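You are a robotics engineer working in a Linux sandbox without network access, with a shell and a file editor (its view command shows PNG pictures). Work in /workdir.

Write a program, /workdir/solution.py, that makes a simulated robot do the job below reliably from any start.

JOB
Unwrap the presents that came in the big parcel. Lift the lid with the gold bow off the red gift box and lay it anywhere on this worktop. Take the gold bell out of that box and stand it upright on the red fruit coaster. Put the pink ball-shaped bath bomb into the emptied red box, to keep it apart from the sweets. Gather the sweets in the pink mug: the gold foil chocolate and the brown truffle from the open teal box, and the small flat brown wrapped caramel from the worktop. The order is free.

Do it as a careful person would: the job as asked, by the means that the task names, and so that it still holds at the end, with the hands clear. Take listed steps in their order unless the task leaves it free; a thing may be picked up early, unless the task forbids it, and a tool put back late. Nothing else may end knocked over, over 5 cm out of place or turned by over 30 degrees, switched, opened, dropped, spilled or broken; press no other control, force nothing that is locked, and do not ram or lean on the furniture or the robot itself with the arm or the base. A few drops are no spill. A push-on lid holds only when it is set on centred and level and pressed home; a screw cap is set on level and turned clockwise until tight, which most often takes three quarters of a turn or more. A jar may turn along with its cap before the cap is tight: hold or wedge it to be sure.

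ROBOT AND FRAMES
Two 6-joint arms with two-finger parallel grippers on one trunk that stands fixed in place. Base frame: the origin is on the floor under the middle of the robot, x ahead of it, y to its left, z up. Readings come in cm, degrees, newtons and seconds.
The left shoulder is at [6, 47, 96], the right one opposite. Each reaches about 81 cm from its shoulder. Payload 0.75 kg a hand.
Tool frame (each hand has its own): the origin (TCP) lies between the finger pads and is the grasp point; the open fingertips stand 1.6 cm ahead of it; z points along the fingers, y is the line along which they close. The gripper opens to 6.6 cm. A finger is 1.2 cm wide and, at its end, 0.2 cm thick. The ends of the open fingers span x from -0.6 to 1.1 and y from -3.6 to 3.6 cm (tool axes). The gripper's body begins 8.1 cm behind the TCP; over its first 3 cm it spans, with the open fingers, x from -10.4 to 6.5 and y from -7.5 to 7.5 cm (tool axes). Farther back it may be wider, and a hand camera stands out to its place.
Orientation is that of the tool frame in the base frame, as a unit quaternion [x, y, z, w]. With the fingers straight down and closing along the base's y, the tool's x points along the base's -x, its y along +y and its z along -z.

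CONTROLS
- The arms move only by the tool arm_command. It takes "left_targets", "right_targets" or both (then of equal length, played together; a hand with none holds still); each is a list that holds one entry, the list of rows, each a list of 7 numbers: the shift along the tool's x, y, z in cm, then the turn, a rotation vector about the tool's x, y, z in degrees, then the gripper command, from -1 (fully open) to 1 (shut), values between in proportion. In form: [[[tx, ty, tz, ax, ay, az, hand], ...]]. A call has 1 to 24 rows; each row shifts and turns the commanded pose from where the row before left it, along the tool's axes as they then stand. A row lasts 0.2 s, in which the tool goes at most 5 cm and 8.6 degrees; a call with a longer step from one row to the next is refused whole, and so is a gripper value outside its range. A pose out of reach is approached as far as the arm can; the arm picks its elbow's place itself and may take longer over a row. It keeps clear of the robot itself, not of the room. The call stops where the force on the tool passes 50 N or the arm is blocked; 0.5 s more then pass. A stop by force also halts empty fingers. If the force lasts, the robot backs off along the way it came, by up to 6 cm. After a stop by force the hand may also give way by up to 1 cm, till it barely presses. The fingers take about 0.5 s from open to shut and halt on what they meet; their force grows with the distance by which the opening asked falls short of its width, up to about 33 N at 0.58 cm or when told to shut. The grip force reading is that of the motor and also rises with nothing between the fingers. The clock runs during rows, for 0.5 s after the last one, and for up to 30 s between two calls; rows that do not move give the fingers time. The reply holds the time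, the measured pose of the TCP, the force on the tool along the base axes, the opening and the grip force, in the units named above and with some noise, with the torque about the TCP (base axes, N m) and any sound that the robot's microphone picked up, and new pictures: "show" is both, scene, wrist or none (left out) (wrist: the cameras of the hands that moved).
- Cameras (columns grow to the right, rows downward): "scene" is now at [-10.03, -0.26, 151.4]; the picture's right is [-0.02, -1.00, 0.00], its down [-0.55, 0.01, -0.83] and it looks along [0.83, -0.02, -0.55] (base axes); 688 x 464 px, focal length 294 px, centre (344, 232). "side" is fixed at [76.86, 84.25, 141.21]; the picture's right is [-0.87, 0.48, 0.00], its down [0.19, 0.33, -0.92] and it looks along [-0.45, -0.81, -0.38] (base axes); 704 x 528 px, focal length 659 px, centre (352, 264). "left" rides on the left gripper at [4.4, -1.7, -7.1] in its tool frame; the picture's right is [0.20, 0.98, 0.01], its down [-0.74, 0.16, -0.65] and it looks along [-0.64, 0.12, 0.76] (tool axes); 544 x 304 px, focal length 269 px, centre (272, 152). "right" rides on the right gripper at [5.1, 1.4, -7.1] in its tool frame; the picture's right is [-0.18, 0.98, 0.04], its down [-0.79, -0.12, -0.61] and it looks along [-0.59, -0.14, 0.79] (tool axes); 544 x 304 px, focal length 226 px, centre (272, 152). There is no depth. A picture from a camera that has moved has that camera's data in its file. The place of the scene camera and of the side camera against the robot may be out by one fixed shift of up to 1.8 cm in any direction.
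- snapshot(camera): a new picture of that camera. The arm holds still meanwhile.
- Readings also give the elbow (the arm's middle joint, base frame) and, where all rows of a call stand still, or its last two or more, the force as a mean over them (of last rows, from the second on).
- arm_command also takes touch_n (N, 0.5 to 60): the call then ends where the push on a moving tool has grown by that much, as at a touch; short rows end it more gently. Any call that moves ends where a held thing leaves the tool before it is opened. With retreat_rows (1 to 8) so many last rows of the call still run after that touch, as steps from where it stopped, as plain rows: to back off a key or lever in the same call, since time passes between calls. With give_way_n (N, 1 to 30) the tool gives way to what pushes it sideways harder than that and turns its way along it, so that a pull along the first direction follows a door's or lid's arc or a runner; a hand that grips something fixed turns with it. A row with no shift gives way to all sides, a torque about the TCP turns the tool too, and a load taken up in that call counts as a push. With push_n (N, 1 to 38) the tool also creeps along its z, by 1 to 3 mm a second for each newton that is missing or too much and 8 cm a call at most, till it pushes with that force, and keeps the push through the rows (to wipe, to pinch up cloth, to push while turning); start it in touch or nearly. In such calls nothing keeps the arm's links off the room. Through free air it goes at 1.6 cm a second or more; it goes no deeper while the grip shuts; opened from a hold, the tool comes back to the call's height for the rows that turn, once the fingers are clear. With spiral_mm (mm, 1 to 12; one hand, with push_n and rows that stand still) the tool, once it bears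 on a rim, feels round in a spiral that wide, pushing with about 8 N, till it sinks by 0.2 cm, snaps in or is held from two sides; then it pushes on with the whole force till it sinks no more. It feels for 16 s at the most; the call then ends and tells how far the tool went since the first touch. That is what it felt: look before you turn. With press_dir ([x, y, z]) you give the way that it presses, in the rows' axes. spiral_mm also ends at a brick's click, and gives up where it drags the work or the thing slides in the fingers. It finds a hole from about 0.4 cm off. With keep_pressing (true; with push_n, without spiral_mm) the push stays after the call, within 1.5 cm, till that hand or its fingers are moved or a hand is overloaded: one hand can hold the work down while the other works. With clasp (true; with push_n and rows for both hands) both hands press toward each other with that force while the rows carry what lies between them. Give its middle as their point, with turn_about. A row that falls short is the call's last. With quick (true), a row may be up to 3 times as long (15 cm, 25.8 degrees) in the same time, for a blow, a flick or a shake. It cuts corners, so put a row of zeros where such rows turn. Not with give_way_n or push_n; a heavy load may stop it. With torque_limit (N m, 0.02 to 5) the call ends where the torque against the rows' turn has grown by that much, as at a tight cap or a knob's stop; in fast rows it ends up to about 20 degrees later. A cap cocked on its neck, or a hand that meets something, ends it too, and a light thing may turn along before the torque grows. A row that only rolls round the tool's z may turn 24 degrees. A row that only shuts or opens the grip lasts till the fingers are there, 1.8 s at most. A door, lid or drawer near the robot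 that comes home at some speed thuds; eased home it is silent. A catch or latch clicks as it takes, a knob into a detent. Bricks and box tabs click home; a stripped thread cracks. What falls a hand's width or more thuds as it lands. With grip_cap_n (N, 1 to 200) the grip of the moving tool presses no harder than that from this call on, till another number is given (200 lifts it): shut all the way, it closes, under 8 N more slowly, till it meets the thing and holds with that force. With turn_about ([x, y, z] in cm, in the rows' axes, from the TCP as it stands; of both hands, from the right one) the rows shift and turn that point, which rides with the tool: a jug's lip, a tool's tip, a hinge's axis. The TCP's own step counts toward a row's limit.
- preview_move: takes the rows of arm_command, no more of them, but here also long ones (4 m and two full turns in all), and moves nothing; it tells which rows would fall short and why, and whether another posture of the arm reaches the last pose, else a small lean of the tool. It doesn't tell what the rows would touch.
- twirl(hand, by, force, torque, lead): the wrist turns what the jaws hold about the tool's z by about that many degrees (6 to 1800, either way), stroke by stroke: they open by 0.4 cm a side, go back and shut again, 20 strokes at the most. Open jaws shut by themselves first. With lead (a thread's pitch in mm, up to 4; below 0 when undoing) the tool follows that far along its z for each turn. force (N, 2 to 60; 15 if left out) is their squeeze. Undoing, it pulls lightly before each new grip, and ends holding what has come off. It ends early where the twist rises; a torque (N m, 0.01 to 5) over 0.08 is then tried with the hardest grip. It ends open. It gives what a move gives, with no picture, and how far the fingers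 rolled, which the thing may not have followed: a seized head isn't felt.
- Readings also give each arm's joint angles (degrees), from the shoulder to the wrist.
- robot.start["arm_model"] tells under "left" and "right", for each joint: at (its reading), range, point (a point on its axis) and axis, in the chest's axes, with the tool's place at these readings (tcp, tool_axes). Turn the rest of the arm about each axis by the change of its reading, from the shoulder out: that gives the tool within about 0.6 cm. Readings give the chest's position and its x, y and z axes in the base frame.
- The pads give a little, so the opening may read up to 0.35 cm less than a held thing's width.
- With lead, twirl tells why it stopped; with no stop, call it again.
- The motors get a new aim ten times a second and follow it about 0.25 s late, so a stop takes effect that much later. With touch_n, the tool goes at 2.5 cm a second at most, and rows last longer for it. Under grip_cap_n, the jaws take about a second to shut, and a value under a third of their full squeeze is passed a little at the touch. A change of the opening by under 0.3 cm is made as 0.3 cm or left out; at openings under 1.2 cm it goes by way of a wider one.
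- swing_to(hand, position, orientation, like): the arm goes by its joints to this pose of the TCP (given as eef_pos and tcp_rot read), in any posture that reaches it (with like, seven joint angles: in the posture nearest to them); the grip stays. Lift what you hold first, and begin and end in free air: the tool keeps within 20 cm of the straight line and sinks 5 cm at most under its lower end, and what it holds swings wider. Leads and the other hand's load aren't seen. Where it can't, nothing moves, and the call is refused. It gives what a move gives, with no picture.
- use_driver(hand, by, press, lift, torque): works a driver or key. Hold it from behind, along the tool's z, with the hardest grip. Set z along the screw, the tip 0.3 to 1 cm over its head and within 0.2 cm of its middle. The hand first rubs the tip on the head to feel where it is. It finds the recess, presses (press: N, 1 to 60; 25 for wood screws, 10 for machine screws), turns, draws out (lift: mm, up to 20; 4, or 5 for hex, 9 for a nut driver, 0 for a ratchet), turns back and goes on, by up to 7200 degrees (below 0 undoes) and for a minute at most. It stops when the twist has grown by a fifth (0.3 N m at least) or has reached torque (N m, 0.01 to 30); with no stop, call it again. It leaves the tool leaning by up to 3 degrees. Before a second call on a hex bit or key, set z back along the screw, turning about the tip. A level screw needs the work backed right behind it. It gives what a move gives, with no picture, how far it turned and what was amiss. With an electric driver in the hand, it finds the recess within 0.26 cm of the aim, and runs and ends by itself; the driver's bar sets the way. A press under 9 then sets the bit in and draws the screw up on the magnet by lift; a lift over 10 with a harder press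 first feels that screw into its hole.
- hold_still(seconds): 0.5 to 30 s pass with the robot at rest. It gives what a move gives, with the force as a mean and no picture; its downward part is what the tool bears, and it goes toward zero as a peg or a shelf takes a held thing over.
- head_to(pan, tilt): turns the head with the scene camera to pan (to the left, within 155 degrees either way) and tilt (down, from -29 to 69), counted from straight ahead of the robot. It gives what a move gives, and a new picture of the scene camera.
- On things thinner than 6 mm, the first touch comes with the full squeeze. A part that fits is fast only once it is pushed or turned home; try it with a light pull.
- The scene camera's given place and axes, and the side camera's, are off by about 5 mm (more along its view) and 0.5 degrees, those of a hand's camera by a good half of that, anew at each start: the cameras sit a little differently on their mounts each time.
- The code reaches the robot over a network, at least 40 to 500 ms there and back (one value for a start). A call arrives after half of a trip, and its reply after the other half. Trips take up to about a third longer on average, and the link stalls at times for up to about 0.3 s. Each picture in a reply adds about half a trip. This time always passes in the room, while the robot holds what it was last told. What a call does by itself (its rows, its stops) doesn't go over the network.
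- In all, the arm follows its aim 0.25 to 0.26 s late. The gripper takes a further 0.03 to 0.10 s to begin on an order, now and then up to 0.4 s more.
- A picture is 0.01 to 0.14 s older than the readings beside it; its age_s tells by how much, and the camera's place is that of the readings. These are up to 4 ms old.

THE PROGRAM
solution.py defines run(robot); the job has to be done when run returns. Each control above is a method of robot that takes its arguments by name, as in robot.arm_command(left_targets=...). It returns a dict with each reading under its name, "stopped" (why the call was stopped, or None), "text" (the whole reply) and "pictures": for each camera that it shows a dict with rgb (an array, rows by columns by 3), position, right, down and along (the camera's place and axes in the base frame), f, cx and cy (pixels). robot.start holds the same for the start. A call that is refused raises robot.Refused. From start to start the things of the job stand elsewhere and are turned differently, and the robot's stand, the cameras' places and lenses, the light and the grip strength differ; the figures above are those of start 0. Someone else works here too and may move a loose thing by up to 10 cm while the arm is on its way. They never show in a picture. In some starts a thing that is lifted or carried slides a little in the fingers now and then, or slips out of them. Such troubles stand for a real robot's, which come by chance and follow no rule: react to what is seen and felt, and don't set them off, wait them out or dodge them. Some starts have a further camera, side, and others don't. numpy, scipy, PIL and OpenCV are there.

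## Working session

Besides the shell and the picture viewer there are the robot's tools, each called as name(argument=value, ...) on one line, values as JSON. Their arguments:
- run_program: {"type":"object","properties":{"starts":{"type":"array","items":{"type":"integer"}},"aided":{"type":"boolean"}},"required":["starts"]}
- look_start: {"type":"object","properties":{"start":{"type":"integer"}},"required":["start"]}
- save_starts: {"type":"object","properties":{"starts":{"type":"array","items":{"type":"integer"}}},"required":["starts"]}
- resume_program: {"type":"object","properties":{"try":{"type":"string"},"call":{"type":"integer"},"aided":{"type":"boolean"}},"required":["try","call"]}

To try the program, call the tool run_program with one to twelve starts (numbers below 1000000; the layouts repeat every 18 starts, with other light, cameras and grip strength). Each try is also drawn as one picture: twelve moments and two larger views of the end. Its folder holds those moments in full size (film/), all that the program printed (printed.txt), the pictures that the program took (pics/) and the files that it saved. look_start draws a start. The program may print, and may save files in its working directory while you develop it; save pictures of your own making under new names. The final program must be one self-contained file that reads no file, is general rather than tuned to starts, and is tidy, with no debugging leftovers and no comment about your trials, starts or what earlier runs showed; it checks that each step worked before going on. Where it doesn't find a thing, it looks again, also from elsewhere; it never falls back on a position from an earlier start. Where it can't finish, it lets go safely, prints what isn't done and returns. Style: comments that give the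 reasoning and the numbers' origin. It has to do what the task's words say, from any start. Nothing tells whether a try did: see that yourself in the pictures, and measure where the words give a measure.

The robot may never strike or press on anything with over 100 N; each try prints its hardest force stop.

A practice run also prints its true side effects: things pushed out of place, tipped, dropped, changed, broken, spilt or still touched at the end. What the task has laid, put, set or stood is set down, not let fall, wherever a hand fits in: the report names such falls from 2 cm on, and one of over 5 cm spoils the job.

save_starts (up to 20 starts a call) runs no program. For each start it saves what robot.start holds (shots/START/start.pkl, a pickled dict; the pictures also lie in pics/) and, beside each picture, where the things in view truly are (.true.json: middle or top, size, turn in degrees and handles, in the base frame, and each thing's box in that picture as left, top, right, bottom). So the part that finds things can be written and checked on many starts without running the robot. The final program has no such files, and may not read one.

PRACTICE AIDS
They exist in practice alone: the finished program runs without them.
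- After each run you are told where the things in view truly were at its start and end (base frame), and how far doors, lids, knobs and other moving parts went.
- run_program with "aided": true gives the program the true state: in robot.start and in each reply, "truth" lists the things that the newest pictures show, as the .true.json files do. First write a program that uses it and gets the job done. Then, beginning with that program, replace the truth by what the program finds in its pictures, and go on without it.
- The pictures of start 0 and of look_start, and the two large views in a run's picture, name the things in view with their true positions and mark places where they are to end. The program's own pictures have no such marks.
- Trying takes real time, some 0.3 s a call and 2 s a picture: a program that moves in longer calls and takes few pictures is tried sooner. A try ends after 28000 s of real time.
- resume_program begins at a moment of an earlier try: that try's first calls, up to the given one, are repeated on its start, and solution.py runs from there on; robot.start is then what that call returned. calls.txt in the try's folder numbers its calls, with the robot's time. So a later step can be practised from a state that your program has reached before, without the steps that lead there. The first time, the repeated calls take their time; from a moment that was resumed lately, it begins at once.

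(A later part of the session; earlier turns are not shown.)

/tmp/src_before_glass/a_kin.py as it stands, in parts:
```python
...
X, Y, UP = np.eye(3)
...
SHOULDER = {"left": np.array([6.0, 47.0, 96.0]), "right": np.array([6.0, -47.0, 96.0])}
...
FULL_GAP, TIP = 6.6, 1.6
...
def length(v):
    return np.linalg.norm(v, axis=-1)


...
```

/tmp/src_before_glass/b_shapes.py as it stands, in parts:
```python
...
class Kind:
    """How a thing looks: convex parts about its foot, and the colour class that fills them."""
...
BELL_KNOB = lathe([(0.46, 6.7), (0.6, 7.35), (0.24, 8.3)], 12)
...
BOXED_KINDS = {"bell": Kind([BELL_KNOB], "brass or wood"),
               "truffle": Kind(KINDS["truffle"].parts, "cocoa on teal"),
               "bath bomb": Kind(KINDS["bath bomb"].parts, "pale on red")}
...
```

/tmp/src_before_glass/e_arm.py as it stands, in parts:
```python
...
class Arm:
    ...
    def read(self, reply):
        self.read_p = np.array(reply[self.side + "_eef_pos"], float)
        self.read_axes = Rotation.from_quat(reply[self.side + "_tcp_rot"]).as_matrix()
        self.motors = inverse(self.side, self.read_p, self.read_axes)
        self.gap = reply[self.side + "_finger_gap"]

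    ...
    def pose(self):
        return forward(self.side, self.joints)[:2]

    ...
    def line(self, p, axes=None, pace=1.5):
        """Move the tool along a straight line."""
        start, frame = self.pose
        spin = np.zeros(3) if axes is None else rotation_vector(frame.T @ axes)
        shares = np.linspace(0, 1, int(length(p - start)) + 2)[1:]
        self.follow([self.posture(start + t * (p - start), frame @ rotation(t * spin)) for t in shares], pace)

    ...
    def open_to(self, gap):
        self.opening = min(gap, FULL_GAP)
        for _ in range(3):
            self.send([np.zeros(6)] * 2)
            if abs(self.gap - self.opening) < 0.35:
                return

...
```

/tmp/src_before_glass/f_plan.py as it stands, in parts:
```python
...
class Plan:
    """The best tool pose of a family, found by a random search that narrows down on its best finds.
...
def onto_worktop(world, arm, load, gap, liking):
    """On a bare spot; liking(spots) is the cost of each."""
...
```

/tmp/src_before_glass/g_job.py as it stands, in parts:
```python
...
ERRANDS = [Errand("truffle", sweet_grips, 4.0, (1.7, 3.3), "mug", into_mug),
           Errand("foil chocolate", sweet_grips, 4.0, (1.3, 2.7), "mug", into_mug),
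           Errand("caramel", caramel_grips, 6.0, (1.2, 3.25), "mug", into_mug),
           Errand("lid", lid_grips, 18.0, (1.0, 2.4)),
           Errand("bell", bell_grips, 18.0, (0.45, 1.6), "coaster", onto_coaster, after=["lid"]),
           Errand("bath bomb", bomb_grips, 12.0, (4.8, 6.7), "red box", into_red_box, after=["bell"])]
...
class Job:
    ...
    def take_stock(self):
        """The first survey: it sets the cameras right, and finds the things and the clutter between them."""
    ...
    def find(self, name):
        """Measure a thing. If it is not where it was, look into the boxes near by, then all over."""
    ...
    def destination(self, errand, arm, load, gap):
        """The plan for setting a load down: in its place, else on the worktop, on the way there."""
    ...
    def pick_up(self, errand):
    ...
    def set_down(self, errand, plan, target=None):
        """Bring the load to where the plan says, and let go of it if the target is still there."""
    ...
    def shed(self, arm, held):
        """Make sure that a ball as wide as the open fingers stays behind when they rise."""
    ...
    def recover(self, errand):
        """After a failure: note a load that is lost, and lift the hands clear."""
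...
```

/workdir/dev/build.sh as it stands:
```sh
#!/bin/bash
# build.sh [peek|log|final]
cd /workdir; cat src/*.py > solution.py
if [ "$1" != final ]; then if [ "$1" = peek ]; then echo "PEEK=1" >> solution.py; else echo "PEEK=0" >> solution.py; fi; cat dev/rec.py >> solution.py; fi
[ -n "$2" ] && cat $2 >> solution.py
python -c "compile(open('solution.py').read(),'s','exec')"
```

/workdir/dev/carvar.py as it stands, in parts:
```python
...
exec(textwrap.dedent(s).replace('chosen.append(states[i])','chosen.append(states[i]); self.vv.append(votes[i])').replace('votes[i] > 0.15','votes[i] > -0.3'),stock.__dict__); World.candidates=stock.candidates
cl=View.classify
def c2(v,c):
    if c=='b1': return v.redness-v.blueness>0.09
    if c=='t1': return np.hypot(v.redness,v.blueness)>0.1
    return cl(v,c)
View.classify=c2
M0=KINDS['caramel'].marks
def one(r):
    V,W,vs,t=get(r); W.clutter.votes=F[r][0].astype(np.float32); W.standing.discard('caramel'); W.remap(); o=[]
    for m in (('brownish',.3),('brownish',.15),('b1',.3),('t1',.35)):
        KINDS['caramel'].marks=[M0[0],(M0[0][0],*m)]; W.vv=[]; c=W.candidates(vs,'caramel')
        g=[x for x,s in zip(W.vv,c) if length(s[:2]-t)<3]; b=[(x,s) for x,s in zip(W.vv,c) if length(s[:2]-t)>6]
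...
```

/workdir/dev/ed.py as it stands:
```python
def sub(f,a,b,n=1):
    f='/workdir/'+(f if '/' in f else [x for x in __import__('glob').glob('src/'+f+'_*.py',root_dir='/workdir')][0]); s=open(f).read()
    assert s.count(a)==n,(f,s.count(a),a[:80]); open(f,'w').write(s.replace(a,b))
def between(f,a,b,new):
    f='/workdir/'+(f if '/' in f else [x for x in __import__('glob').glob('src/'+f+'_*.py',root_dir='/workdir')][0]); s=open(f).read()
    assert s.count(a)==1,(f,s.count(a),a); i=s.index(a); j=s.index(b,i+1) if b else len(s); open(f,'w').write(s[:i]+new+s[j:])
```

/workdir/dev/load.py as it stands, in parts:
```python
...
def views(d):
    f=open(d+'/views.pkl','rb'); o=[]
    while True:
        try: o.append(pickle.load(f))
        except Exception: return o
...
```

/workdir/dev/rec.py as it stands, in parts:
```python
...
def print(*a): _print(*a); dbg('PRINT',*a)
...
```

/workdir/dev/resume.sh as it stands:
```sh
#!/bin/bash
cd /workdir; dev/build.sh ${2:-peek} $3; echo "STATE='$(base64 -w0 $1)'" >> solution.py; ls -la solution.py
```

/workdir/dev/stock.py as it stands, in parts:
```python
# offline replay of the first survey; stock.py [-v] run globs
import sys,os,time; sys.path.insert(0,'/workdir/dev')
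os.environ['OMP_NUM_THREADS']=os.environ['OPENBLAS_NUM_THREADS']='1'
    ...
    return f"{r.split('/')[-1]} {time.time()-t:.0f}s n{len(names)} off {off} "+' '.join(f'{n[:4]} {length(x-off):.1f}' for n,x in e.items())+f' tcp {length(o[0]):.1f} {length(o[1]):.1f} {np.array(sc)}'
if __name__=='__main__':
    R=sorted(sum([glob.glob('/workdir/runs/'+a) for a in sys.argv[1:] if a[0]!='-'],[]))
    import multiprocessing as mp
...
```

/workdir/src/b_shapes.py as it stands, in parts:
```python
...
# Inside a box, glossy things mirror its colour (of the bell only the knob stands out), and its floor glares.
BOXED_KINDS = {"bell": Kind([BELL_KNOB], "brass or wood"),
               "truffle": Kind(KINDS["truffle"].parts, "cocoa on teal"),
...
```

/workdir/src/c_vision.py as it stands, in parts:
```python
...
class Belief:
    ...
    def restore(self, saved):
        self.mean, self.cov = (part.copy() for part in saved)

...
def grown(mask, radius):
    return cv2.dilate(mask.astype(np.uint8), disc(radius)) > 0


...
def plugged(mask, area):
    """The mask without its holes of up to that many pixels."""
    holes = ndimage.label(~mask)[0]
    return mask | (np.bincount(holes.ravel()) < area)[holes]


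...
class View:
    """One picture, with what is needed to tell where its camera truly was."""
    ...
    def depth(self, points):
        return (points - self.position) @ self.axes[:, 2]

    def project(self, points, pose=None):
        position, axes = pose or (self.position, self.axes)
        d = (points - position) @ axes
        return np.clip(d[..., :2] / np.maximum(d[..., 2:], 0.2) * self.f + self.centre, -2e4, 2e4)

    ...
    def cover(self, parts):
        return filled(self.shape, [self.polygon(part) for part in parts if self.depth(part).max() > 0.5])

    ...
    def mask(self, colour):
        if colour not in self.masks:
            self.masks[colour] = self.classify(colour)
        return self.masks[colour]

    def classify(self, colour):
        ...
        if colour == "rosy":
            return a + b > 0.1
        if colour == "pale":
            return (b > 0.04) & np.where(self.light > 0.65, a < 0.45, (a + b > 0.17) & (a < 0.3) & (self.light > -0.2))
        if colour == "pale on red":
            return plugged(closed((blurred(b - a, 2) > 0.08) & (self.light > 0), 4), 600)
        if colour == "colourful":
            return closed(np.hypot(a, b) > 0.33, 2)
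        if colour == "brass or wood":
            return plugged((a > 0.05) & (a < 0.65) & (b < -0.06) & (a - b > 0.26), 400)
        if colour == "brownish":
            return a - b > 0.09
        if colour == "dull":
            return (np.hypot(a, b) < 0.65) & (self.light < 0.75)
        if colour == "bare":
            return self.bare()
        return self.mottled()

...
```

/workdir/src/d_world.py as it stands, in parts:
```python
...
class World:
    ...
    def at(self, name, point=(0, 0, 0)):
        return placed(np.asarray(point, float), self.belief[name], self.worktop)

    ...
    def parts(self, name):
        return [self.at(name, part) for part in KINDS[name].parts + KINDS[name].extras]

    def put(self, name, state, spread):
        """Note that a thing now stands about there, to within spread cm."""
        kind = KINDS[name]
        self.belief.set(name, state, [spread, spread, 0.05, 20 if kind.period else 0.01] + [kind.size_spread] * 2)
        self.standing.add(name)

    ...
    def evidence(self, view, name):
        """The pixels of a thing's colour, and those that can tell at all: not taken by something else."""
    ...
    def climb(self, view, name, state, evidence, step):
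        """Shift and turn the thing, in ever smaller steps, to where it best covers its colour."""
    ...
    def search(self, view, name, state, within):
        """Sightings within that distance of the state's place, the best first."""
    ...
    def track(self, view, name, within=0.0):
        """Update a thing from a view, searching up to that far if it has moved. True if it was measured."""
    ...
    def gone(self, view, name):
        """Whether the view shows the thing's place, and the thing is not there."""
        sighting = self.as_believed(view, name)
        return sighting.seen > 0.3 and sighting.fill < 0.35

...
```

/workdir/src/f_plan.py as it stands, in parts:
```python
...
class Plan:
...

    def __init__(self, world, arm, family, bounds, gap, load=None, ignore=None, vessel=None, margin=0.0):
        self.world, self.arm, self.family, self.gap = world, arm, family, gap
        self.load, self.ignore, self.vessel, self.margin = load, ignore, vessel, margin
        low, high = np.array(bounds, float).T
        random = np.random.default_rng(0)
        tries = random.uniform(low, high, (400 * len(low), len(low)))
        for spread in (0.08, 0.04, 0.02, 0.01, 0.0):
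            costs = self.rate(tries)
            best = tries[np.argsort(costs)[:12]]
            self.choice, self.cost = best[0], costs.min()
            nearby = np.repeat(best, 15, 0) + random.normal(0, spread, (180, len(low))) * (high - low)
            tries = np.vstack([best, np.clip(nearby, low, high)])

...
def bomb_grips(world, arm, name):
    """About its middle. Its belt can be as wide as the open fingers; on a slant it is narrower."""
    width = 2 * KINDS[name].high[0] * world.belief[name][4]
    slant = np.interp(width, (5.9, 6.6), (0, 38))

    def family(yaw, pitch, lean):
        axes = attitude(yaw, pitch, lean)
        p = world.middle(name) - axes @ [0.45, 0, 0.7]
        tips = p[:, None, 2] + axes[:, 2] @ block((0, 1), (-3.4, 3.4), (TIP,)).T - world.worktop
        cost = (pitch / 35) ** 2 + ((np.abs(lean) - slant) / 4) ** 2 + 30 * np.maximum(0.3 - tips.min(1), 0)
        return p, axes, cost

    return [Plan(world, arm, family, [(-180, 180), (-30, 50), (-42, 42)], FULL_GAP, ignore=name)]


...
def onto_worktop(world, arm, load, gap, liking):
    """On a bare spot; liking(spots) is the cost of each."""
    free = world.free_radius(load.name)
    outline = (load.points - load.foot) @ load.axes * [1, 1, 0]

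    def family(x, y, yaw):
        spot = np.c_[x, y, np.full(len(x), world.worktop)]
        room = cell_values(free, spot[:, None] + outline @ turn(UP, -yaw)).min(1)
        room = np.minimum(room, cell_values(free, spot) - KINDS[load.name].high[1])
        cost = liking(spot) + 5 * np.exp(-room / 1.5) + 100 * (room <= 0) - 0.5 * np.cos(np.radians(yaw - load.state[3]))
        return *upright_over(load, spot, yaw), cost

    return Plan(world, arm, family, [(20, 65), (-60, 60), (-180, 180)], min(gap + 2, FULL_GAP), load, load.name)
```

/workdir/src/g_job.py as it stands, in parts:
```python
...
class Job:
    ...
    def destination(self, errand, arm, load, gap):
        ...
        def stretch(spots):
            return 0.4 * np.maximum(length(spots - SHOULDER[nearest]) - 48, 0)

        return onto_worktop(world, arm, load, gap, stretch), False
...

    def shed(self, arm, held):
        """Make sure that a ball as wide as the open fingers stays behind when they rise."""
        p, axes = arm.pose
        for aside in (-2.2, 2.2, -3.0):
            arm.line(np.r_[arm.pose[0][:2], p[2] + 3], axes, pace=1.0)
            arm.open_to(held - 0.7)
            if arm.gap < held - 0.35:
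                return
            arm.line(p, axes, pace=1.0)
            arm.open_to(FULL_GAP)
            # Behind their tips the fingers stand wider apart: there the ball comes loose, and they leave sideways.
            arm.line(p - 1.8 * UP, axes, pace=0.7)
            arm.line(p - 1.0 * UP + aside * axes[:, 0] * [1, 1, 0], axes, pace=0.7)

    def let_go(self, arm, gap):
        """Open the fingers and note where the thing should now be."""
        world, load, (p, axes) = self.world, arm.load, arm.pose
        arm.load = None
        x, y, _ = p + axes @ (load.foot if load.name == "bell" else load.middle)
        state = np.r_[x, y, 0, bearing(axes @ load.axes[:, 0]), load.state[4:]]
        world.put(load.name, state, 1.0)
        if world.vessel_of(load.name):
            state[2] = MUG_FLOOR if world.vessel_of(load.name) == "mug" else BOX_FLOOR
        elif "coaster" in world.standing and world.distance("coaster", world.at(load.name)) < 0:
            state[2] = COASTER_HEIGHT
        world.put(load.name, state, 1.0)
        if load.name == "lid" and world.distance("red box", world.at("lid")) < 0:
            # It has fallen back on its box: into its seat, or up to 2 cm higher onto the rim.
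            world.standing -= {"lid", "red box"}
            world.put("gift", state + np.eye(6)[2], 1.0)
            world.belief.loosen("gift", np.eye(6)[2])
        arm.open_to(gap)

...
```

View /tmp/m.png

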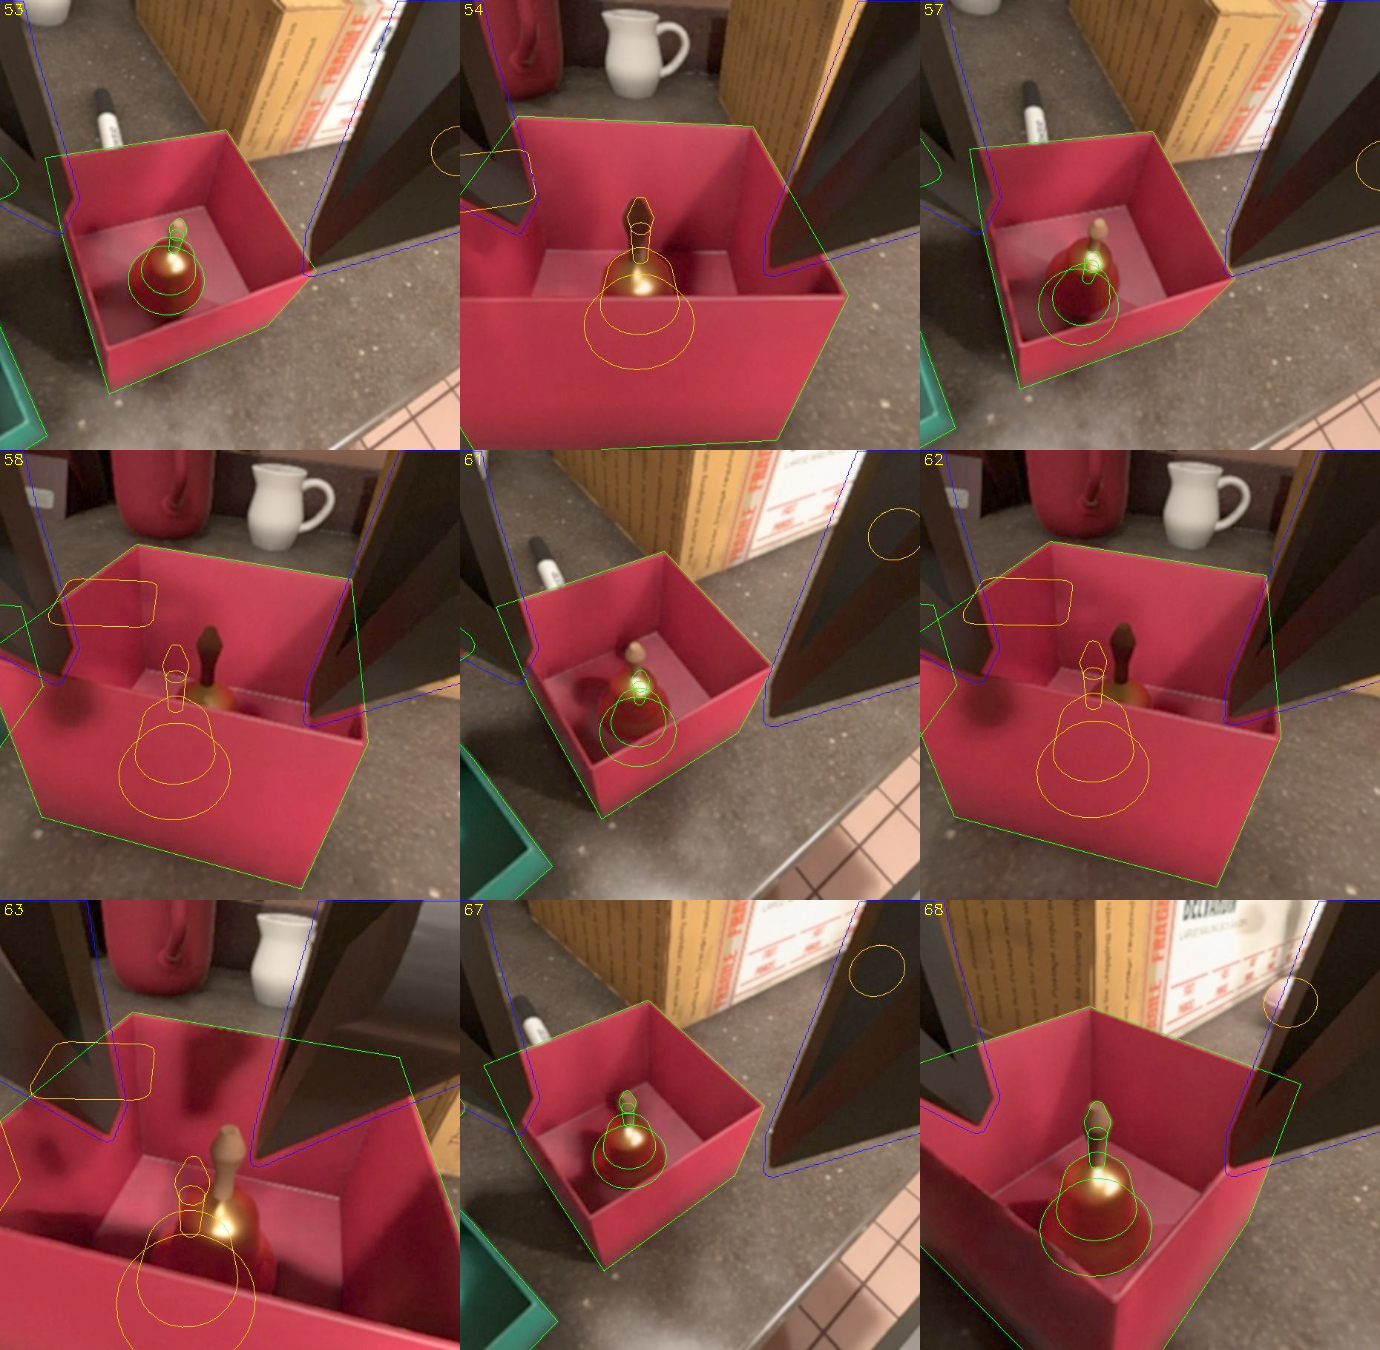

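```bash
cd /workdir && cat > dev/bells.py <<'E'
import sys; sys.path.insert(0,'/workdir/dev')
from stock import *
def collect():
    O=[]
    for r in sorted(sum([glob.glob('/workdir/runs/'+a) for a in sys.argv[1:]],[])):
        V=views(r); I=[i for i,d in enumerate(V) if d['tag']==['bell','red box']]
        if not I: continue
        b=V[I[-1]]['belief']; st=b['mean'][b['slots']['bell']]
        for i in I:
            d=dict(V[i]); d['belief0']=d['belief']; d['belief']=V[i+1]['belief'] if i<I[-1] else b; O.append((r[-12:],d,st))
    pickle.dump(O,open('/workdir/dev/bells.pkl','wb'))
if __name__=='__main__':
    if sys.argv[1:]: collect()
    O=pickle.load(open('/workdir/dev/bells.pkl','rb')); P=[]
    im=np.zeros((800,1500,3),np.uint8)
    for r,d,st in O:
        W,v=restore(globals(),d); W.put('bell',st,.2)
        k=v.cover([W.at('bell',BELL_KNOB)]); body=v.cover(W.parts('bell')); kn=~grown(~k,2)&v.clear
        wall=grown(k,14)&~grown(body,4)&v.clear; gl=body&~grown(v.cover(W.parts('bell')[2:]),1)&v.mask('brass or wood')
        box=W.evidence(v,'bell')[1]&v.mask('red'); a0,b0,l0=(np.median(x[box]) for x in(v.redness,v.blueness,v.light))
        for m,c in((wall,(0,0,255)),(gl,(0,200,255)),(kn,(0,255,0))):
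            if m.sum()>10:
                for j in np.random.choice(m.sum(),6):
                    a,b,l=v.redness[m][j],v.blueness[m][j],v.light[m][j]
                    cv2.circle(im,(int(50+a*250),int(200-b*200)),1,c,-1); cv2.circle(im,(int(50+a*250),int(620-l*80)),1,c,-1)
                    cv2.circle(im,(int(1200+(a-a0)*250),int(150-(b-b0)*200)),1,c,-1); cv2.circle(im,(int(1200+b*250),int(620-l*80)),1,c,-1)
    for x in (0,.5,1,1.5): cv2.line(im,(int(50+x*250),0),(int(50+x*250),800),(80,80,80))
    for x in (-1,-.5,0,.5): cv2.line(im,(int(1200+x*250),0),(int(1200+x*250),800),(80,80,80))
    for y in (100,200,300,460,540,620,700): cv2.line(im,(0,y),(700,y),(80,80,80))
    for y in (150,250,460,540,620,700): cv2.line(im,(800,y),(1500,y),(80,80,80))
    cv2.imwrite('/tmp/m.png',im); print(len(O))
E
python dev/bells.py '015*' '018*' '019*' '020*' '028*'
```

```text
208
```

View /tmp/m.png

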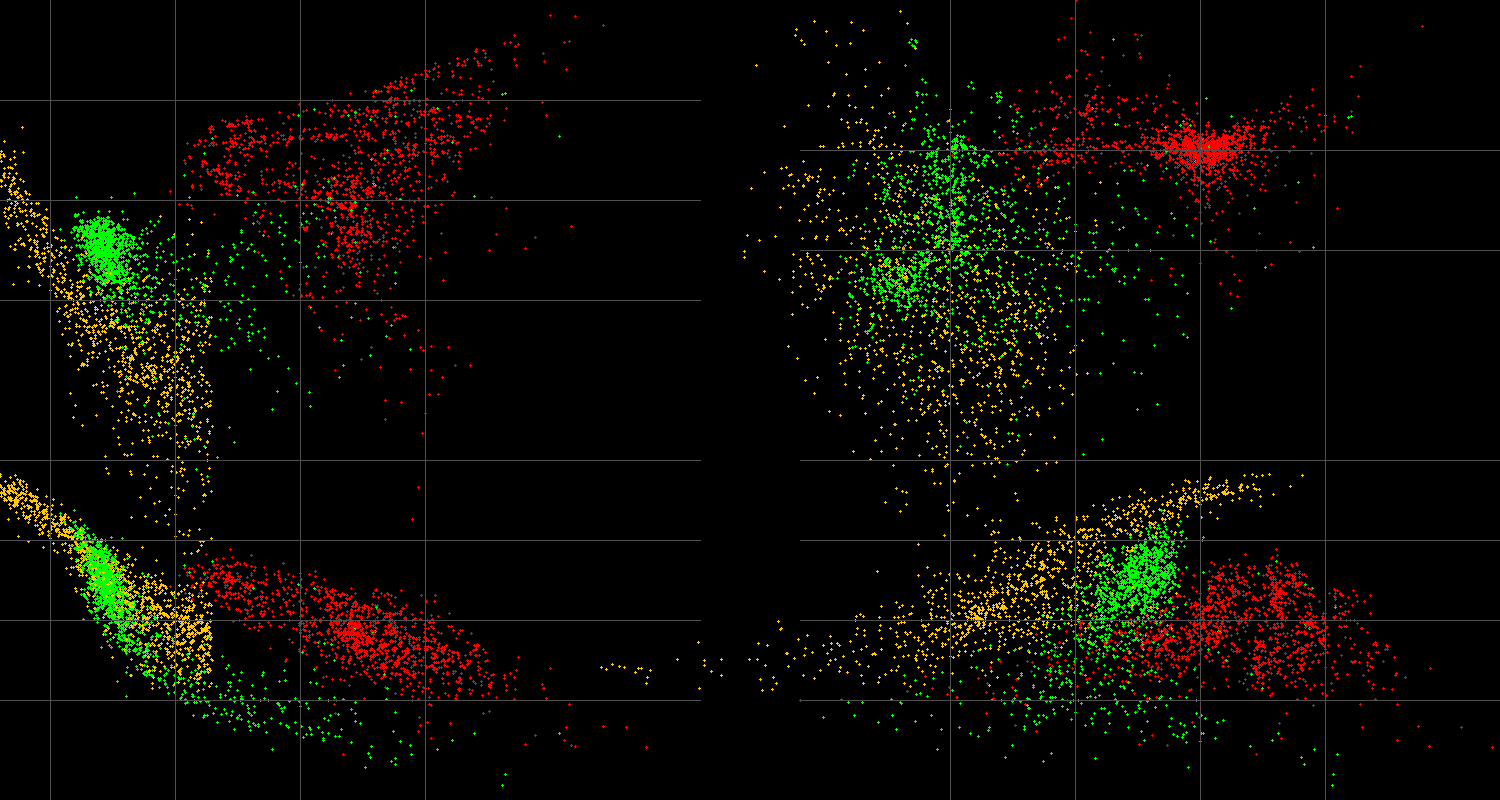

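```bash
cd /workdir && PYTHONPATH=dev python - <<'E'
from ed import *
sub('c','''        if colour == "brownish":''','''        if colour == "wood on red":
            # In the shade only the box's red light falls on it. A glint on the brass is yellower for its brightness.
            glint = self.light > np.maximum(1.7 + 2.7 * b, -0.4)
            return plugged((a > 0.05) & (a < np.clip(0.55 - 0.6 * self.light, 0.6, 1.1)) & (b < 0) & ~glint, 400)
        if colour == "brownish":''')
sub('b','Kind([BELL_KNOB], "brass or wood")','Kind([BELL_KNOB], "wood on red")')
E
cat > dev/bells2.py <<'E'
import sys; sys.path.insert(0,'/workdir/dev')
from stock import *
import multiprocessing as mp
O=pickle.load(open('/workdir/dev/bells.pkl','rb'))
def one(i):
    r,d,st=O[i]; o=[]; ims=[]
    for c in('brass or wood','wood on red'):
        BOXED_KINDS['bell'].colour=c
        W,v=restore(globals(),d); W.put('bell',st,.2); ev=W.evidence(v,'bell'); s=W.climb(v,'bell',st,ev,.4)
        F=[x.score for x in W.search(v,'bell',st,14) if length(x.state[:2]-st[:2])>1]
        p=W.at('bell',7*UP); uv=v.project(p); k=100/(8*v.f/v.depth(p)); M=np.array([[k,0,50-k*uv[0]],[0,k,50-k*uv[1]]]); im=np.clip(v.rgb[...,::-1].astype(float)**.7*255**.3,0,255).astype(np.uint8); b=im.copy(); b[ev[0],1]=255
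        o+=[s.score,max(F,default=0),W.gone(v,'bell'),W.track(v,'bell')]; o.append(length((W.belief['bell']-st)[:2]))
    return o,np.hstack([cv2.warpAffine(x,M,(100,100)) for x in(im,b)])
if __name__=='__main__':
    res=mp.Pool().map(one,range(len(O))); R=np.array([r[0] for r in res]); first=np.array([i==0 or O[i][0]!=O[i-1][0] for i in range(len(O))])
    for X in (R[:,:5],R[:,5:]):
        print('tracked',X[:,3].sum(),'gone',(X[:,2]*(1-X[:,3])).sum(),'false>.45',(X[:,1]>.45).sum(),'false>.3',(X[:,1]>.3).sum(),'first',np.percentile(X[first,0],[0,5,25,50])*10,'shift',np.percentile(X[:,4],[50,90,100])*10)
    bad=np.argsort(R[:,5]-R[:,6]-.2*first)[:42]; ims=[]
    for i in bad: im=res[i][1].copy(); cv2.putText(im,f'{"F" if first[i] else ""} {R[i,5]:.2f} {R[i,6]:.2f} {R[i,7]:.0f}{R[i,8]:.0f}',(2,12),0,.4,(255,255,255)); ims.append(im)
    cv2.imwrite('/tmp/m.png',np.vstack([np.hstack(ims[i:i+7]) for i in range(0,42,7)]))
E
python dev/bells2.py
```

```text
tracked 184.0 gone 14.0 false>.45 64 false>.3 130 first [3.7 5.  7.4 8.5] shift [0.3 0.6 1.1]
tracked 198.0 gone 3.0 false>.45 22 false>.3 38 first [-1.1  0.4  7.7  8.2] shift [0.3 0.6 1.1]
```

View /tmp/m.png

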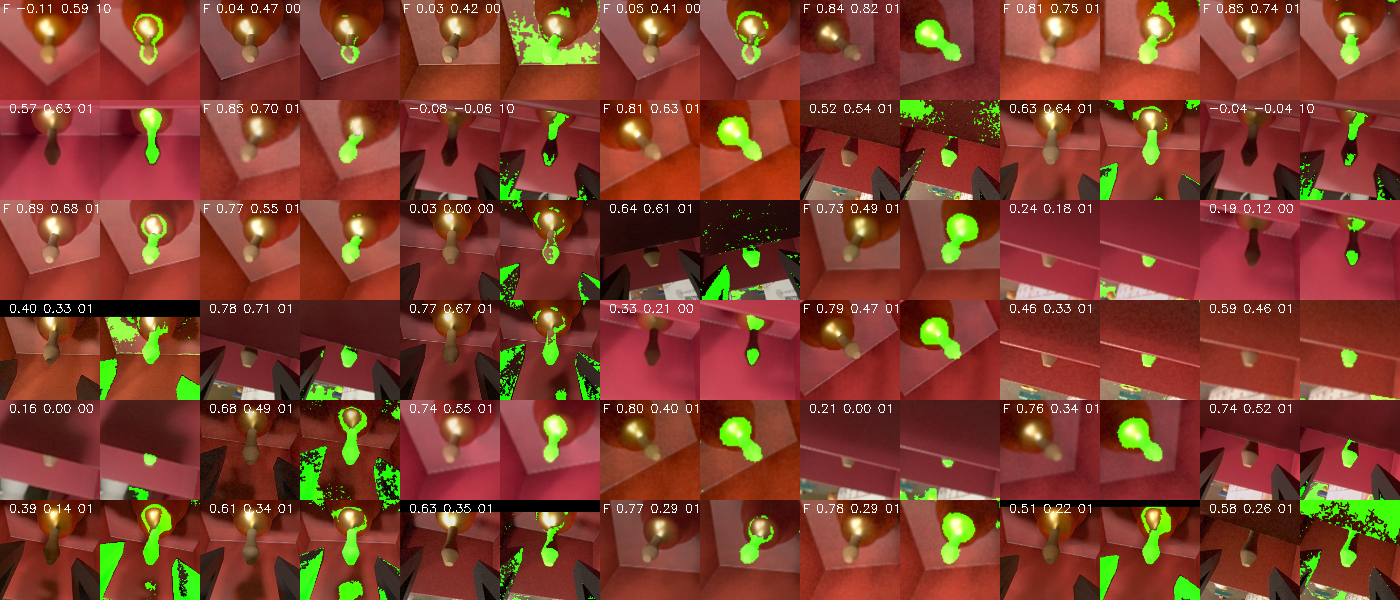

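```bash
cd /workdir && python - <<'E'
s=open('dev/bells2.py').read()
s=s.replace("def one(i):","""cl=View.classify
def c2(v,c):
    a,b,l=v.redness,v.blueness,v.light
    if c[0]!='#': return cl(v,c)
    base=plugged((a>.05)&(a<np.clip(.55-.6*l,.6,1.25))&(b<-.04+.15*np.maximum(-l-.3,0)),400)
    if c=='#1': return base&~grown((a<.04)&(l>.8),4)
    if c=='#2': return base&~grown((a<.04)&(l>.8),6)
    if c=='#3': return base&~grown((b<-.2-1.7*a)&(l>.3),4)
    if c=='#4': return base&~grown((b<-.1-2.2*a)&(l>.3),5)
View.classify=c2
def one(i):""").replace("('brass or wood','wood on red')","('#1','#2','#3','#4')").replace("(R[:,:5],R[:,5:])","np.split(R,4,1)").replace("    bad=","    R=R[:,-10:]\n    bad=")
open('/tmp/b3.py','w').write(s)
E
python /tmp/b3.py
```

```text
tracked 202.0 gone 1.0 false>.45 24 false>.3 40 first [5.5 7.7 8.4 8.9] shift [0.3 0.7 1.2]
tracked 202.0 gone 1.0 false>.45 23 false>.3 39 first [ 5.5  8.6  9.4 10.2] shift [0.3 0.7 1.2]
tracked 200.0 gone 2.0 false>.45 23 false>.3 38 first [-1.8  5.5  7.9  8.7] shift [0.3 0.7 1.2]
tracked 200.0 gone 3.0 false>.45 22 false>.3 38 first [-5.3  5.8  9.1  9.8] shift [0.3 0.7 1.2]
```

View /tmp/m.png

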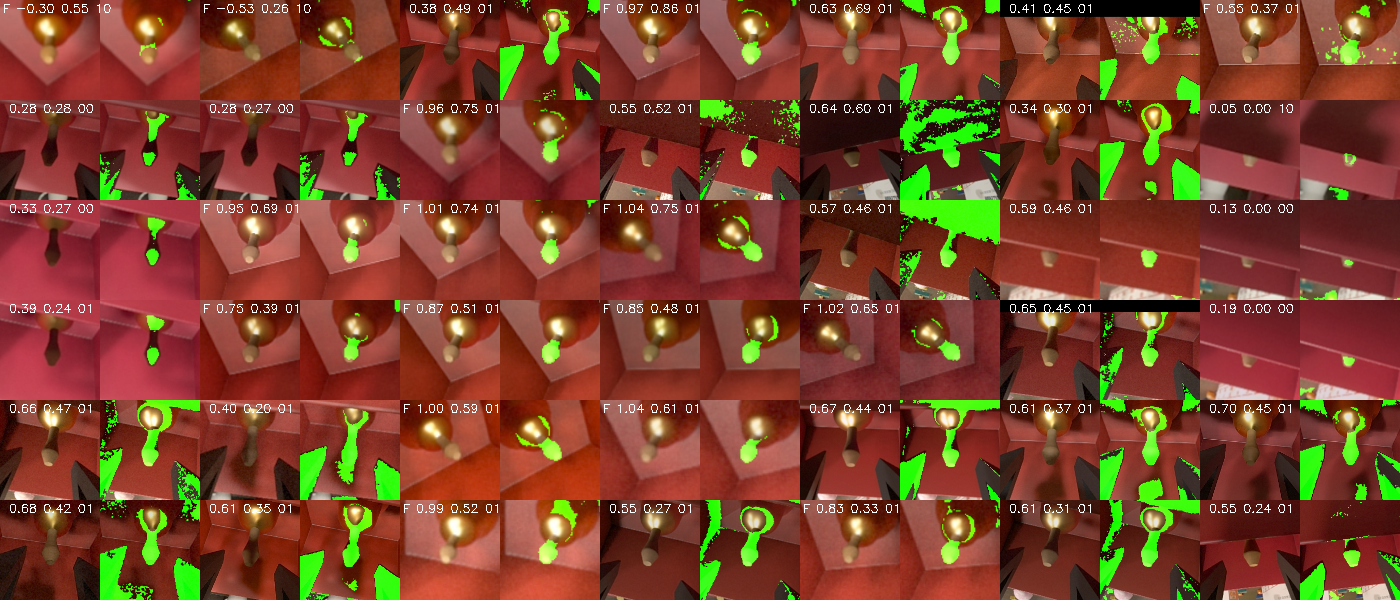

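```bash
cd /workdir && grep -n "wood on red" src/*.py && PYTHONPATH=dev python - <<'E'
from ed import *
between('c','        if colour == "wood on red":','        if colour == "brownish":','''        if colour == "wood on red":
            # In the shade only the box's red light falls on it. A glint on the brass looks alike, but has a white core.
            shade = np.clip(-self.light - 0.1, 0, 1.1)
            wood = (a > 0.05) & (a < 0.6 + 0.6 * shade) & (b < 0.1 * shade - 0.04)
            return plugged(wood, 400) & ~grown((a < 0.04) & (self.light > 0.8), 6)
''')
between('g','    def shed(self','    def let_go','''    def shed(self, arm, held):
        """Make sure that a ball as wide as the open fingers stays behind when they rise."""
        p, axes = arm.pose
        # Fingers on a slant leave along their faces; going straight up, the lower one would set the ball rolling.
        out = UP - axes[2, 1] * axes[:, 1]
        for aside in (-2.2, 2.2, -3.0):
            here = arm.pose[0]
            arm.line(here + out * (p[2] + 3 - here[2]) / out[2], axes, pace=0.7)
            arm.open_to(held - 0.7)
            loose = arm.gap < held - 0.35
            if not loose:
                arm.line(p, axes, pace=1.0)
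            arm.open_to(FULL_GAP)
            if loose:
                return
            # Behind their tips the fingers stand wider apart: there the ball comes loose, and they leave sideways.
            arm.line(p - 1.8 * out, axes, pace=0.7)
            arm.line(p - 1.0 * out + aside * axes[:, 0] * [1, 1, 0], axes, pace=0.7)

''')
sub('g','''            return 0.4 * np.maximum(length(spots - SHOULDER[nearest]) - 48, 0)
''','''            # With its fingers down, an arm reaches easily to 48 cm, and hardly beyond 66.
            return np.interp(length(spots - SHOULDER[nearest]), (48, 66, 80), (0, 7, Plan.WORST))
''')
sub('f','''    return [Plan(world, arm, family, [(-180, 180), (-30, 50), (-42, 42)], FULL_GAP, ignore=name)]''','''    return [Plan(world, arm, family, [(-180, 180), pitches, leans], FULL_GAP, ignore=name)
            for pitches in ((-30, 15), (15, 50)) for leans in ((-42, 0), (0, 42))]''')
sub('f','vessel=None, margin=0.0):','vessel=None, margin=0.0, effort=400):')
sub('f','(400 * len(low), len(low))','(effort * len(low), len(low))')
sub('f','''    return Plan(world, arm, family, [(20, 65), (-60, 60), (-180, 180)], min(gap + 2, FULL_GAP), load, load.name)''','''    bounds = [(20, 65), (-60, 60), (-180, 180)]
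    return Plan(world, arm, family, bounds, min(gap + 2, FULL_GAP), load, load.name, effort=2500)''')
E
cat dev/route.py
```

```text
src/b_shapes.py:75:BOXED_KINDS = {"bell": Kind([BELL_KNOB], "wood on red"),
src/c_vision.py:249:        if colour == "wood on red":
# offline: plan each errand of recorded states and print the carried route's heights
import sys,zlib,time; sys.path.insert(0,'/workdir/dev')
from load import *
src(globals()); np.set_printoptions(precision=1,suppress=True,linewidth=220)
def job(f):
    st=pickle.loads(zlib.decompress(open(f,'rb').read())); J=Job.__new__(Job); W=World.__new__(World); J.world=W
    J.__dict__.update(st['job']); W.__dict__.update(st['world']); W.belief=Belief(); W.belief.__dict__.update(st['belief']); W.clutter=Clutter(); W.clutter.votes[...,:st['votes'].shape[-1]]=st['votes']; W.remap(); W.arms={}
    for s in SHOULDER:
        a=Arm.__new__(Arm); a.__dict__.update(st['arms'][s]); a.belief=W.belief; a.load=None; W.arms[s]=a
    J.arms=list(W.arms.values()); return J,W,[e for e in ERRANDS if e.name==st['errand']][0]
if __name__=='__main__':
  for f in sorted(sum([glob.glob('/workdir/runs/'+a) for a in sys.argv[1:]],[])):
    J,W,e=job(f); source='gift' if e.name=='lid' else e.name
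    if source not in W.standing:
        if e.name!='bell': continue
        W.put('bell',np.r_[W.at('red box')[:2],.4,0,1,1],.1)
    g=J.choose_grip(e,source); a=g.arm; p,ax=g.pose; a.load=Load(e.name,J.grip_state(source),W.worktop,p,ax); W.standing.discard(source)
    if source=='gift': W.put('red box',W.belief['gift'],.5)
    a.gap=.9*e.widths[1]; q=a.posture(p+UP*(KINDS[g.vessel].high[2]+1.5 if g.vessel else 4),ax); a.motors=q-a.error(q)
    pl,final=J.destination(e,a,a.load,a.gap); p,ax=pl.pose; low=(p+a.load.points@ax.T)[:,2].min()-W.worktop
    rise=KINDS[pl.vessel].high[2]+2-low if pl.vessel else 3
    t=time.time(); r=np.array(plan_route(W,a,a.posture(p+(rise+1.5)*UP,ax))); t=time.time()-t
    P,A,_=forward(a.side,r); h=P[:,2]+(A[:,2]@a.load.points.T).min(1)-W.worktop; s=np.r_[0,np.cumsum(length(np.diff(P,axis=0)))]
    rm=W.clearances(a,r,a.gap,a.load)
    print(f.split('start')[1].split('/')[0],e.name[:4],final,'%.1fs cost %.1f'%(t,g.cost),P[0,:2].round(),P[-1,:2].round(),'room %.1f %.1f'%(rm[0].min(),rm[1:].min()),'h',*np.interp(np.arange(0,s[-1],3),s,h).round().astype(int))
```

```bash
cd /workdir && grep -n "effort\|out = UP\|shade = \|48, 66" src/*.py | cut -c1-120; OMP_NUM_THREADS=1 python dev/route.py '028*/state_*bath.pkl' '020_start12[124]/state_*bath.pkl' '019*/state_*bath.pkl' '018_start15/state_*bath.pkl' 2>&1 | cut -c1-170 & python dev/bells2.py | tail -1; wait
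```

```text
src/c_vision.py:251:            shade = np.clip(-self.light - 0.1, 0, 1.1)
src/e_arm.py:74:        out = UPPER_ARM * np.sin(np.radians(q[..., 1] + CRANK)) + FOREARM * np.sin(np.radians(q[..., 1] 
src/f_plan.py:13:    def __init__(self, world, arm, family, bounds, gap, load=None, ignore=None, vessel=None, margin=0.0
src/f_plan.py:18:        tries = random.uniform(low, high, (effort * len(low), len(low)))
src/f_plan.py:235:    return Plan(world, arm, family, bounds, min(gap + 2, FULL_GAP), load, load.name, effort=2500)
src/g_job.py:177:            return np.interp(length(spots - SHOULDER[nearest]), (48, 66, 80), (0, 7, Plan.WORST))
src/g_job.py:290:        out = UP - axes[2, 1] * axes[:, 1]
15 bath False 0.1s cost 0.3 [ 45. -36.] [41.  2.] room 5.2 2.3 h 4 4 5 5 5 5 5 5 5 6 8 11 12 12 12 12 11 8 5
27 bath False 0.0s cost 0.3 [ 29. -30.] [30.  5.] room 6.2 2.1 h 4 4 5 5 5 5 5 5 5 6 9 11 10 10 10 8 5
30 bath False 0.1s cost 0.3 [ 35. -24.] [40.  2.] room 5.9 5.0 h 4 5 5 5 6 6 6 5 5 4
35 bath False 0.1s cost 0.3 [ 32. -25.] [31. 11.] room 2.8 2.5 h 4 4 6 8 9 9 10 12 12 12 12 12 12 12 12 13 11 9 6
121 bath False 0.1s cost 9.5 [ 40. -27.] [39.  6.] room 10.5 1.7 h 4 5 5 6 6 8 8 8 7 7 7 5 5
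122 bath False 0.1s cost 5.7 [ 42. -26.] [29.  8.] room 1.5 2.4 h 4 4 4 5 5 5 5 5 8 10 11 13 12 12 12 12 9 6
124 bath False 0.0s cost 1.1 [ 44. -29.] [27.  9.] room 1.5 2.3 h 4 7 10 13 16 19 22 25 26 26 26 26 26 26 25 22 19 16 15 15 15 15 15 14 14 13 11 8 5
126 bath True 0.1s cost 0.2 [ 44. -39.] [46. -3.] room 3.1 3.4 h 4 7 10 13 15 15 15 18 21 24 25 26 28 28 28 28 28 26 25 23 20 18 17 15 14
127 bath True 0.0s cost 0.1 [ 44. -31.] [43. -1.] room 2.4 3.5 h 4 6 6 7 9 10 10 12 14 14 14 14 14 13
128 bath True 0.1s cost 0.1 [ 30. -34.] [39.  3.] room 2.7 3.3 h 4 4 4 4 4 4 5 5 5 8 11 13 13 13 13 13 13
129 bath False 0.1s cost 0.8 [ 52. -20.] [39.  9.] room 5.3 2.1 h 4 5 6 7 9 9 9 9 9 10 12 12 12 12 10 7
130 bath False 0.1s cost 0.5 [ 47. -32.] [30.  6.] room 1.5 1.9 h 4 4 4 4 4 4 4 4 4 5 6 9 10 12 12 12 12 11 8 5
131 bath True 0.1s cost 4.6 [ 36. -66.] [ 44. -22.] room 2.7 3.5 h 4 4 5 8 11 14 17 18 20 23 26 26 27 27 27 27 27 27 27 27 27 26 24 21 19 18 15 15
132 bath False 0.1s cost 6.8 [ 42. -29.] [37.  2.] room 6.5 2.1 h 4 4 5 6 7 7 7 7 7 6 6 5
133 bath True 0.1s cost 0.1 [ 29. -28.] [43.  4.] room 2.7 3.5 h 4 4 5 8 10 12 14 16 16 17 17 17 17 17 17 18 18 16 14
134 bath False 0.1s cost 0.1 [ 47. -23.] [36. 11.] room 6.2 2.3 h 4 5 6 7 8 8 8 8 8 8 11 12 12 12 12 12 9 5
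135 bath False 0.1s cost 0.3 [ 29. -30.] [30.  5.] room 4.3 2.2 h 4 4 4 4 4 4 4 4 4 6 9 11 12 12 11 11 8 5
136 bath False 0.1s cost 0.3 [ 52. -31.] [45. -4.] room 2.2 3.0 h 4 4 4 4 4 4 4 4 4 5
137 bath True 0.0s cost 3.6 [ 35. -21.] [42. 11.] room 2.5 2.7 h 4 3 4 7 10 13 13 12 12 12 12 12 12 13 13 14
tracked 201.0 gone 1.0 false>.45 24 false>.3 40 first [ 5.5  8.6  9.5 10.2] shift [0.3 0.7 1.1]
```

```bash
cd /workdir && dev/resume.sh runs/028_start134/state_222_bath.pkl log
```

```text
-rw-r--r-- 1 agent agent 1035801 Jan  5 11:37 solution.py
```

resume_program(try="028_start134", call=222)

```text
start 134: the program ran to its end; ended at 619 s after 87 calls; force stops 0; side effects: none; picture: runs/029_start134/film.png
truly, at the start (base frame, cm): box lid middle [48.1, 13.1, 100.0], turned -89.0 degrees; fruit coaster middle [67.1, 35.2, 90.6], turned -5.0 degrees; wrapped caramel middle [33.4, 42.3, 91.4], turned 168.0 degrees; mug middle [43.1, 51.3, 95.2], turned 92.0 degrees; foil chocolate middle [42.7, 32.1, 91.7], turned -74.0 degrees; chocolate truffle middle [44.0, 28.3, 91.9], turned -74.0 degrees; bath bomb middle [47.3, -23.5, 93.5], turned -9.0 degrees; gift box middle [48.1, 13.0, 95.3], turned -89.0 degrees; gift box middle [43.4, 30.2, 93.5], turned -74.0 degrees; tumbler middle [51.4, -46.6, 95.0], turned -94.0 degrees; wooden star middle [51.2, -57.0, 91.2], turned -84.0 degrees; teaspoon middle [52.6, -71.6, 90.8], turned -83.0 degrees
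truly, at the end (base frame, cm): box lid middle [46.2, -8.3, 92.5], turned -75.0 degrees; bell ornament middle [66.3, 35.4, 95.0], turned -94.0 degrees; fruit coaster middle [67.1, 35.2, 90.6], turned -5.0 degrees; wrapped caramel middle [42.9, 49.5, 94.5], turned -8.0 degrees; mug middle [43.1, 51.3, 95.2], turned 92.0 degrees; chocolate truffle middle [44.4, 50.9, 92.2], turned 146.0 degrees; bath bomb middle [48.4, 11.9, 93.9], turned 94.0 degrees; gift box middle [48.1, 12.9, 95.3], turned -89.0 degrees; gift box middle [43.2, 30.2, 93.5], turned -74.0 degrees; tumbler middle [51.4, -46.6, 95.0], turned -94.0 degrees; wooden star middle [51.2, -57.0, 91.2], turned -84.0 degrees; mug middle [58.9, 58.9, 95.3], turned -104.0 degrees
truly, parts that move: top kitchen chest drawer slides from 0 (shut) to 585 (open) mm: 0 at the start, 0 to 0 on the way, 0 at the end; second kitchen chest drawer slides from 0 (shut) to 585 (open) mm: 0 at the start, 0 to 0 on the way, 0 at the end
```

```bash
cd /workdir && grep "PLAN\|touch\|shed\|let go" runs/029_start134/out.txt | cut -c1-150; cat > dev/rolled.py <<'E'
# how far the bomb moved between a relay's release and the next look
import sys; sys.path.insert(0,'/workdir/dev')
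from load import *
import numpy as np
for r in sorted(sum([glob.glob('/workdir/runs/'+a) for a in sys.argv[1:]],[])):
    V=views(r); o=[]
    f=lambda d:d['belief']['mean'][d['belief']['slots']['bath bomb']][:2]
    P=[f(d) for d in V if 'bath bomb' in d['belief']['slots']]
    for i in range(1,len(P)-4):
        if np.hypot(*(P[i]-P[i-1]))>12: o.append((P[i].round(1),(P[i+4]-P[i]).round(1)))
    if o: print(r[-12:],*[f'{a} moved {b}' for a,b in o])
E
python dev/rolled.py '020*' '028*' '029*'
```

```text
228 PLAN bomb_grips right [-61.1  15.   29.3] cost 0.29 p [ 47.6 -23.8  94.1] q [ 37  11 105 -30  40 121] 
245 PLAN onto_worktop right [37.  10.6 42.3] cost 4.05 p [37.  10.2 94.1] q [ 65  44  51 -15  55  93] red box:1.8
254   touch_down True (0,1,2)(0,1,0)(-1,1,2)(-1,1,-1)(-1,1,-4) off [ 0.08 -0.08  0.11]
255   let go 6.07 6.60
258   shed 6.07 6.60 (-1,-1,-5)
266 PLAN bomb_grips left [-15.2   8.6  33.5] cost 0.28 p [37.1 10.3 94. ] q [-61  39  61  29  98 -44] 
282 PLAN into_red_box left [46.  -0.9 -8.1  0.4 -1.1  0.3] cost 8.53 p [49.  12.6 94.7] q [-38  36  59  -2  77 -84] red box:0.2
300   touch_down True (0,0,-2)(0,0,-2)(1,0,-1)(0,0,-1)(0,0,-2)(0,0,-3)(-2,1,-4)(-2,1,-7) off [ 0.16 -0.06 -0.36]
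301   let go 6.03 6.60
304   shed 6.03 6.60 (0,1,0)
020_start111 [40.1  8.7] moved [0.1 0.6]
020_start112 [31.   5.3] moved [0.2 0.1]
020_start113 [ 43.4 -24. ] moved [-0.8  0.3]
020_start114 [37.   1.7] moved [0.1 0.1]
020_start118 [45.7 -8.7] moved [0.3 0. ]
020_start121 [40.8  4.3] moved [0.7 0.9]
020_start122 [29.3  7.3] moved [0.1 0.3]
028_start129 [40.1  9.2] moved [-1.1 -0.3]
028_start130 [31.1  6.7] moved [0.  0.1]
028_start132 [37.2  2.1] moved [-0.1  0.7]
028_start134 [36.9 10.7] moved [0. 0.]
028_start135 [30.   5.1] moved [0.2 0.6]
028_start136 [45.7 -8.9] moved [-0.4  0.1]
029_start134 [37.  10.6] moved [-0.2  0.3]
```

```bash
cd /workdir && cat > dev/x_relay.py <<'E'

# ---- development only: many relays of the bomb
def _work(J):
    J.take_stock(); W=J.world; e=ERRANDS[-1]; R=np.random.default_rng(1); out=[]
    for k in range(12):
        goal=np.r_[R.uniform(40,48),R.uniform(-38,-26),W.worktop]
        J.destination=lambda e,a,l,g:(onto_worktop(W,a,l,g,lambda s:length(s-goal)),False)
        try:
            J.pick_up(e); a=J.carrier; a.load.state[3]+=R.uniform(-150,150); held=a.gap
            J.set_down(e,J.destination(e,a,a.load,a.gap)[0]); p=W.at(e.name); ax=a.pose[1]; J.find(e.name)
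            d=W.at(e.name)-p; y=ax[:,1]*[1,1,0]*np.sign(ax[2,1]); y/=length(y); out.append(f'{held:.2f}:({d@y:.1f},{d@np.cross(UP,y):.1f})')
        except Failed as f: print(f); J.recover(e)
    print(*out)
Job.work=_work
E
dev/resume.sh runs/028_start134/state_222_bath.pkl log dev/x_relay.py
```

```text
-rw-r--r-- 1 agent agent 1036558 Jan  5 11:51 solution.py
```

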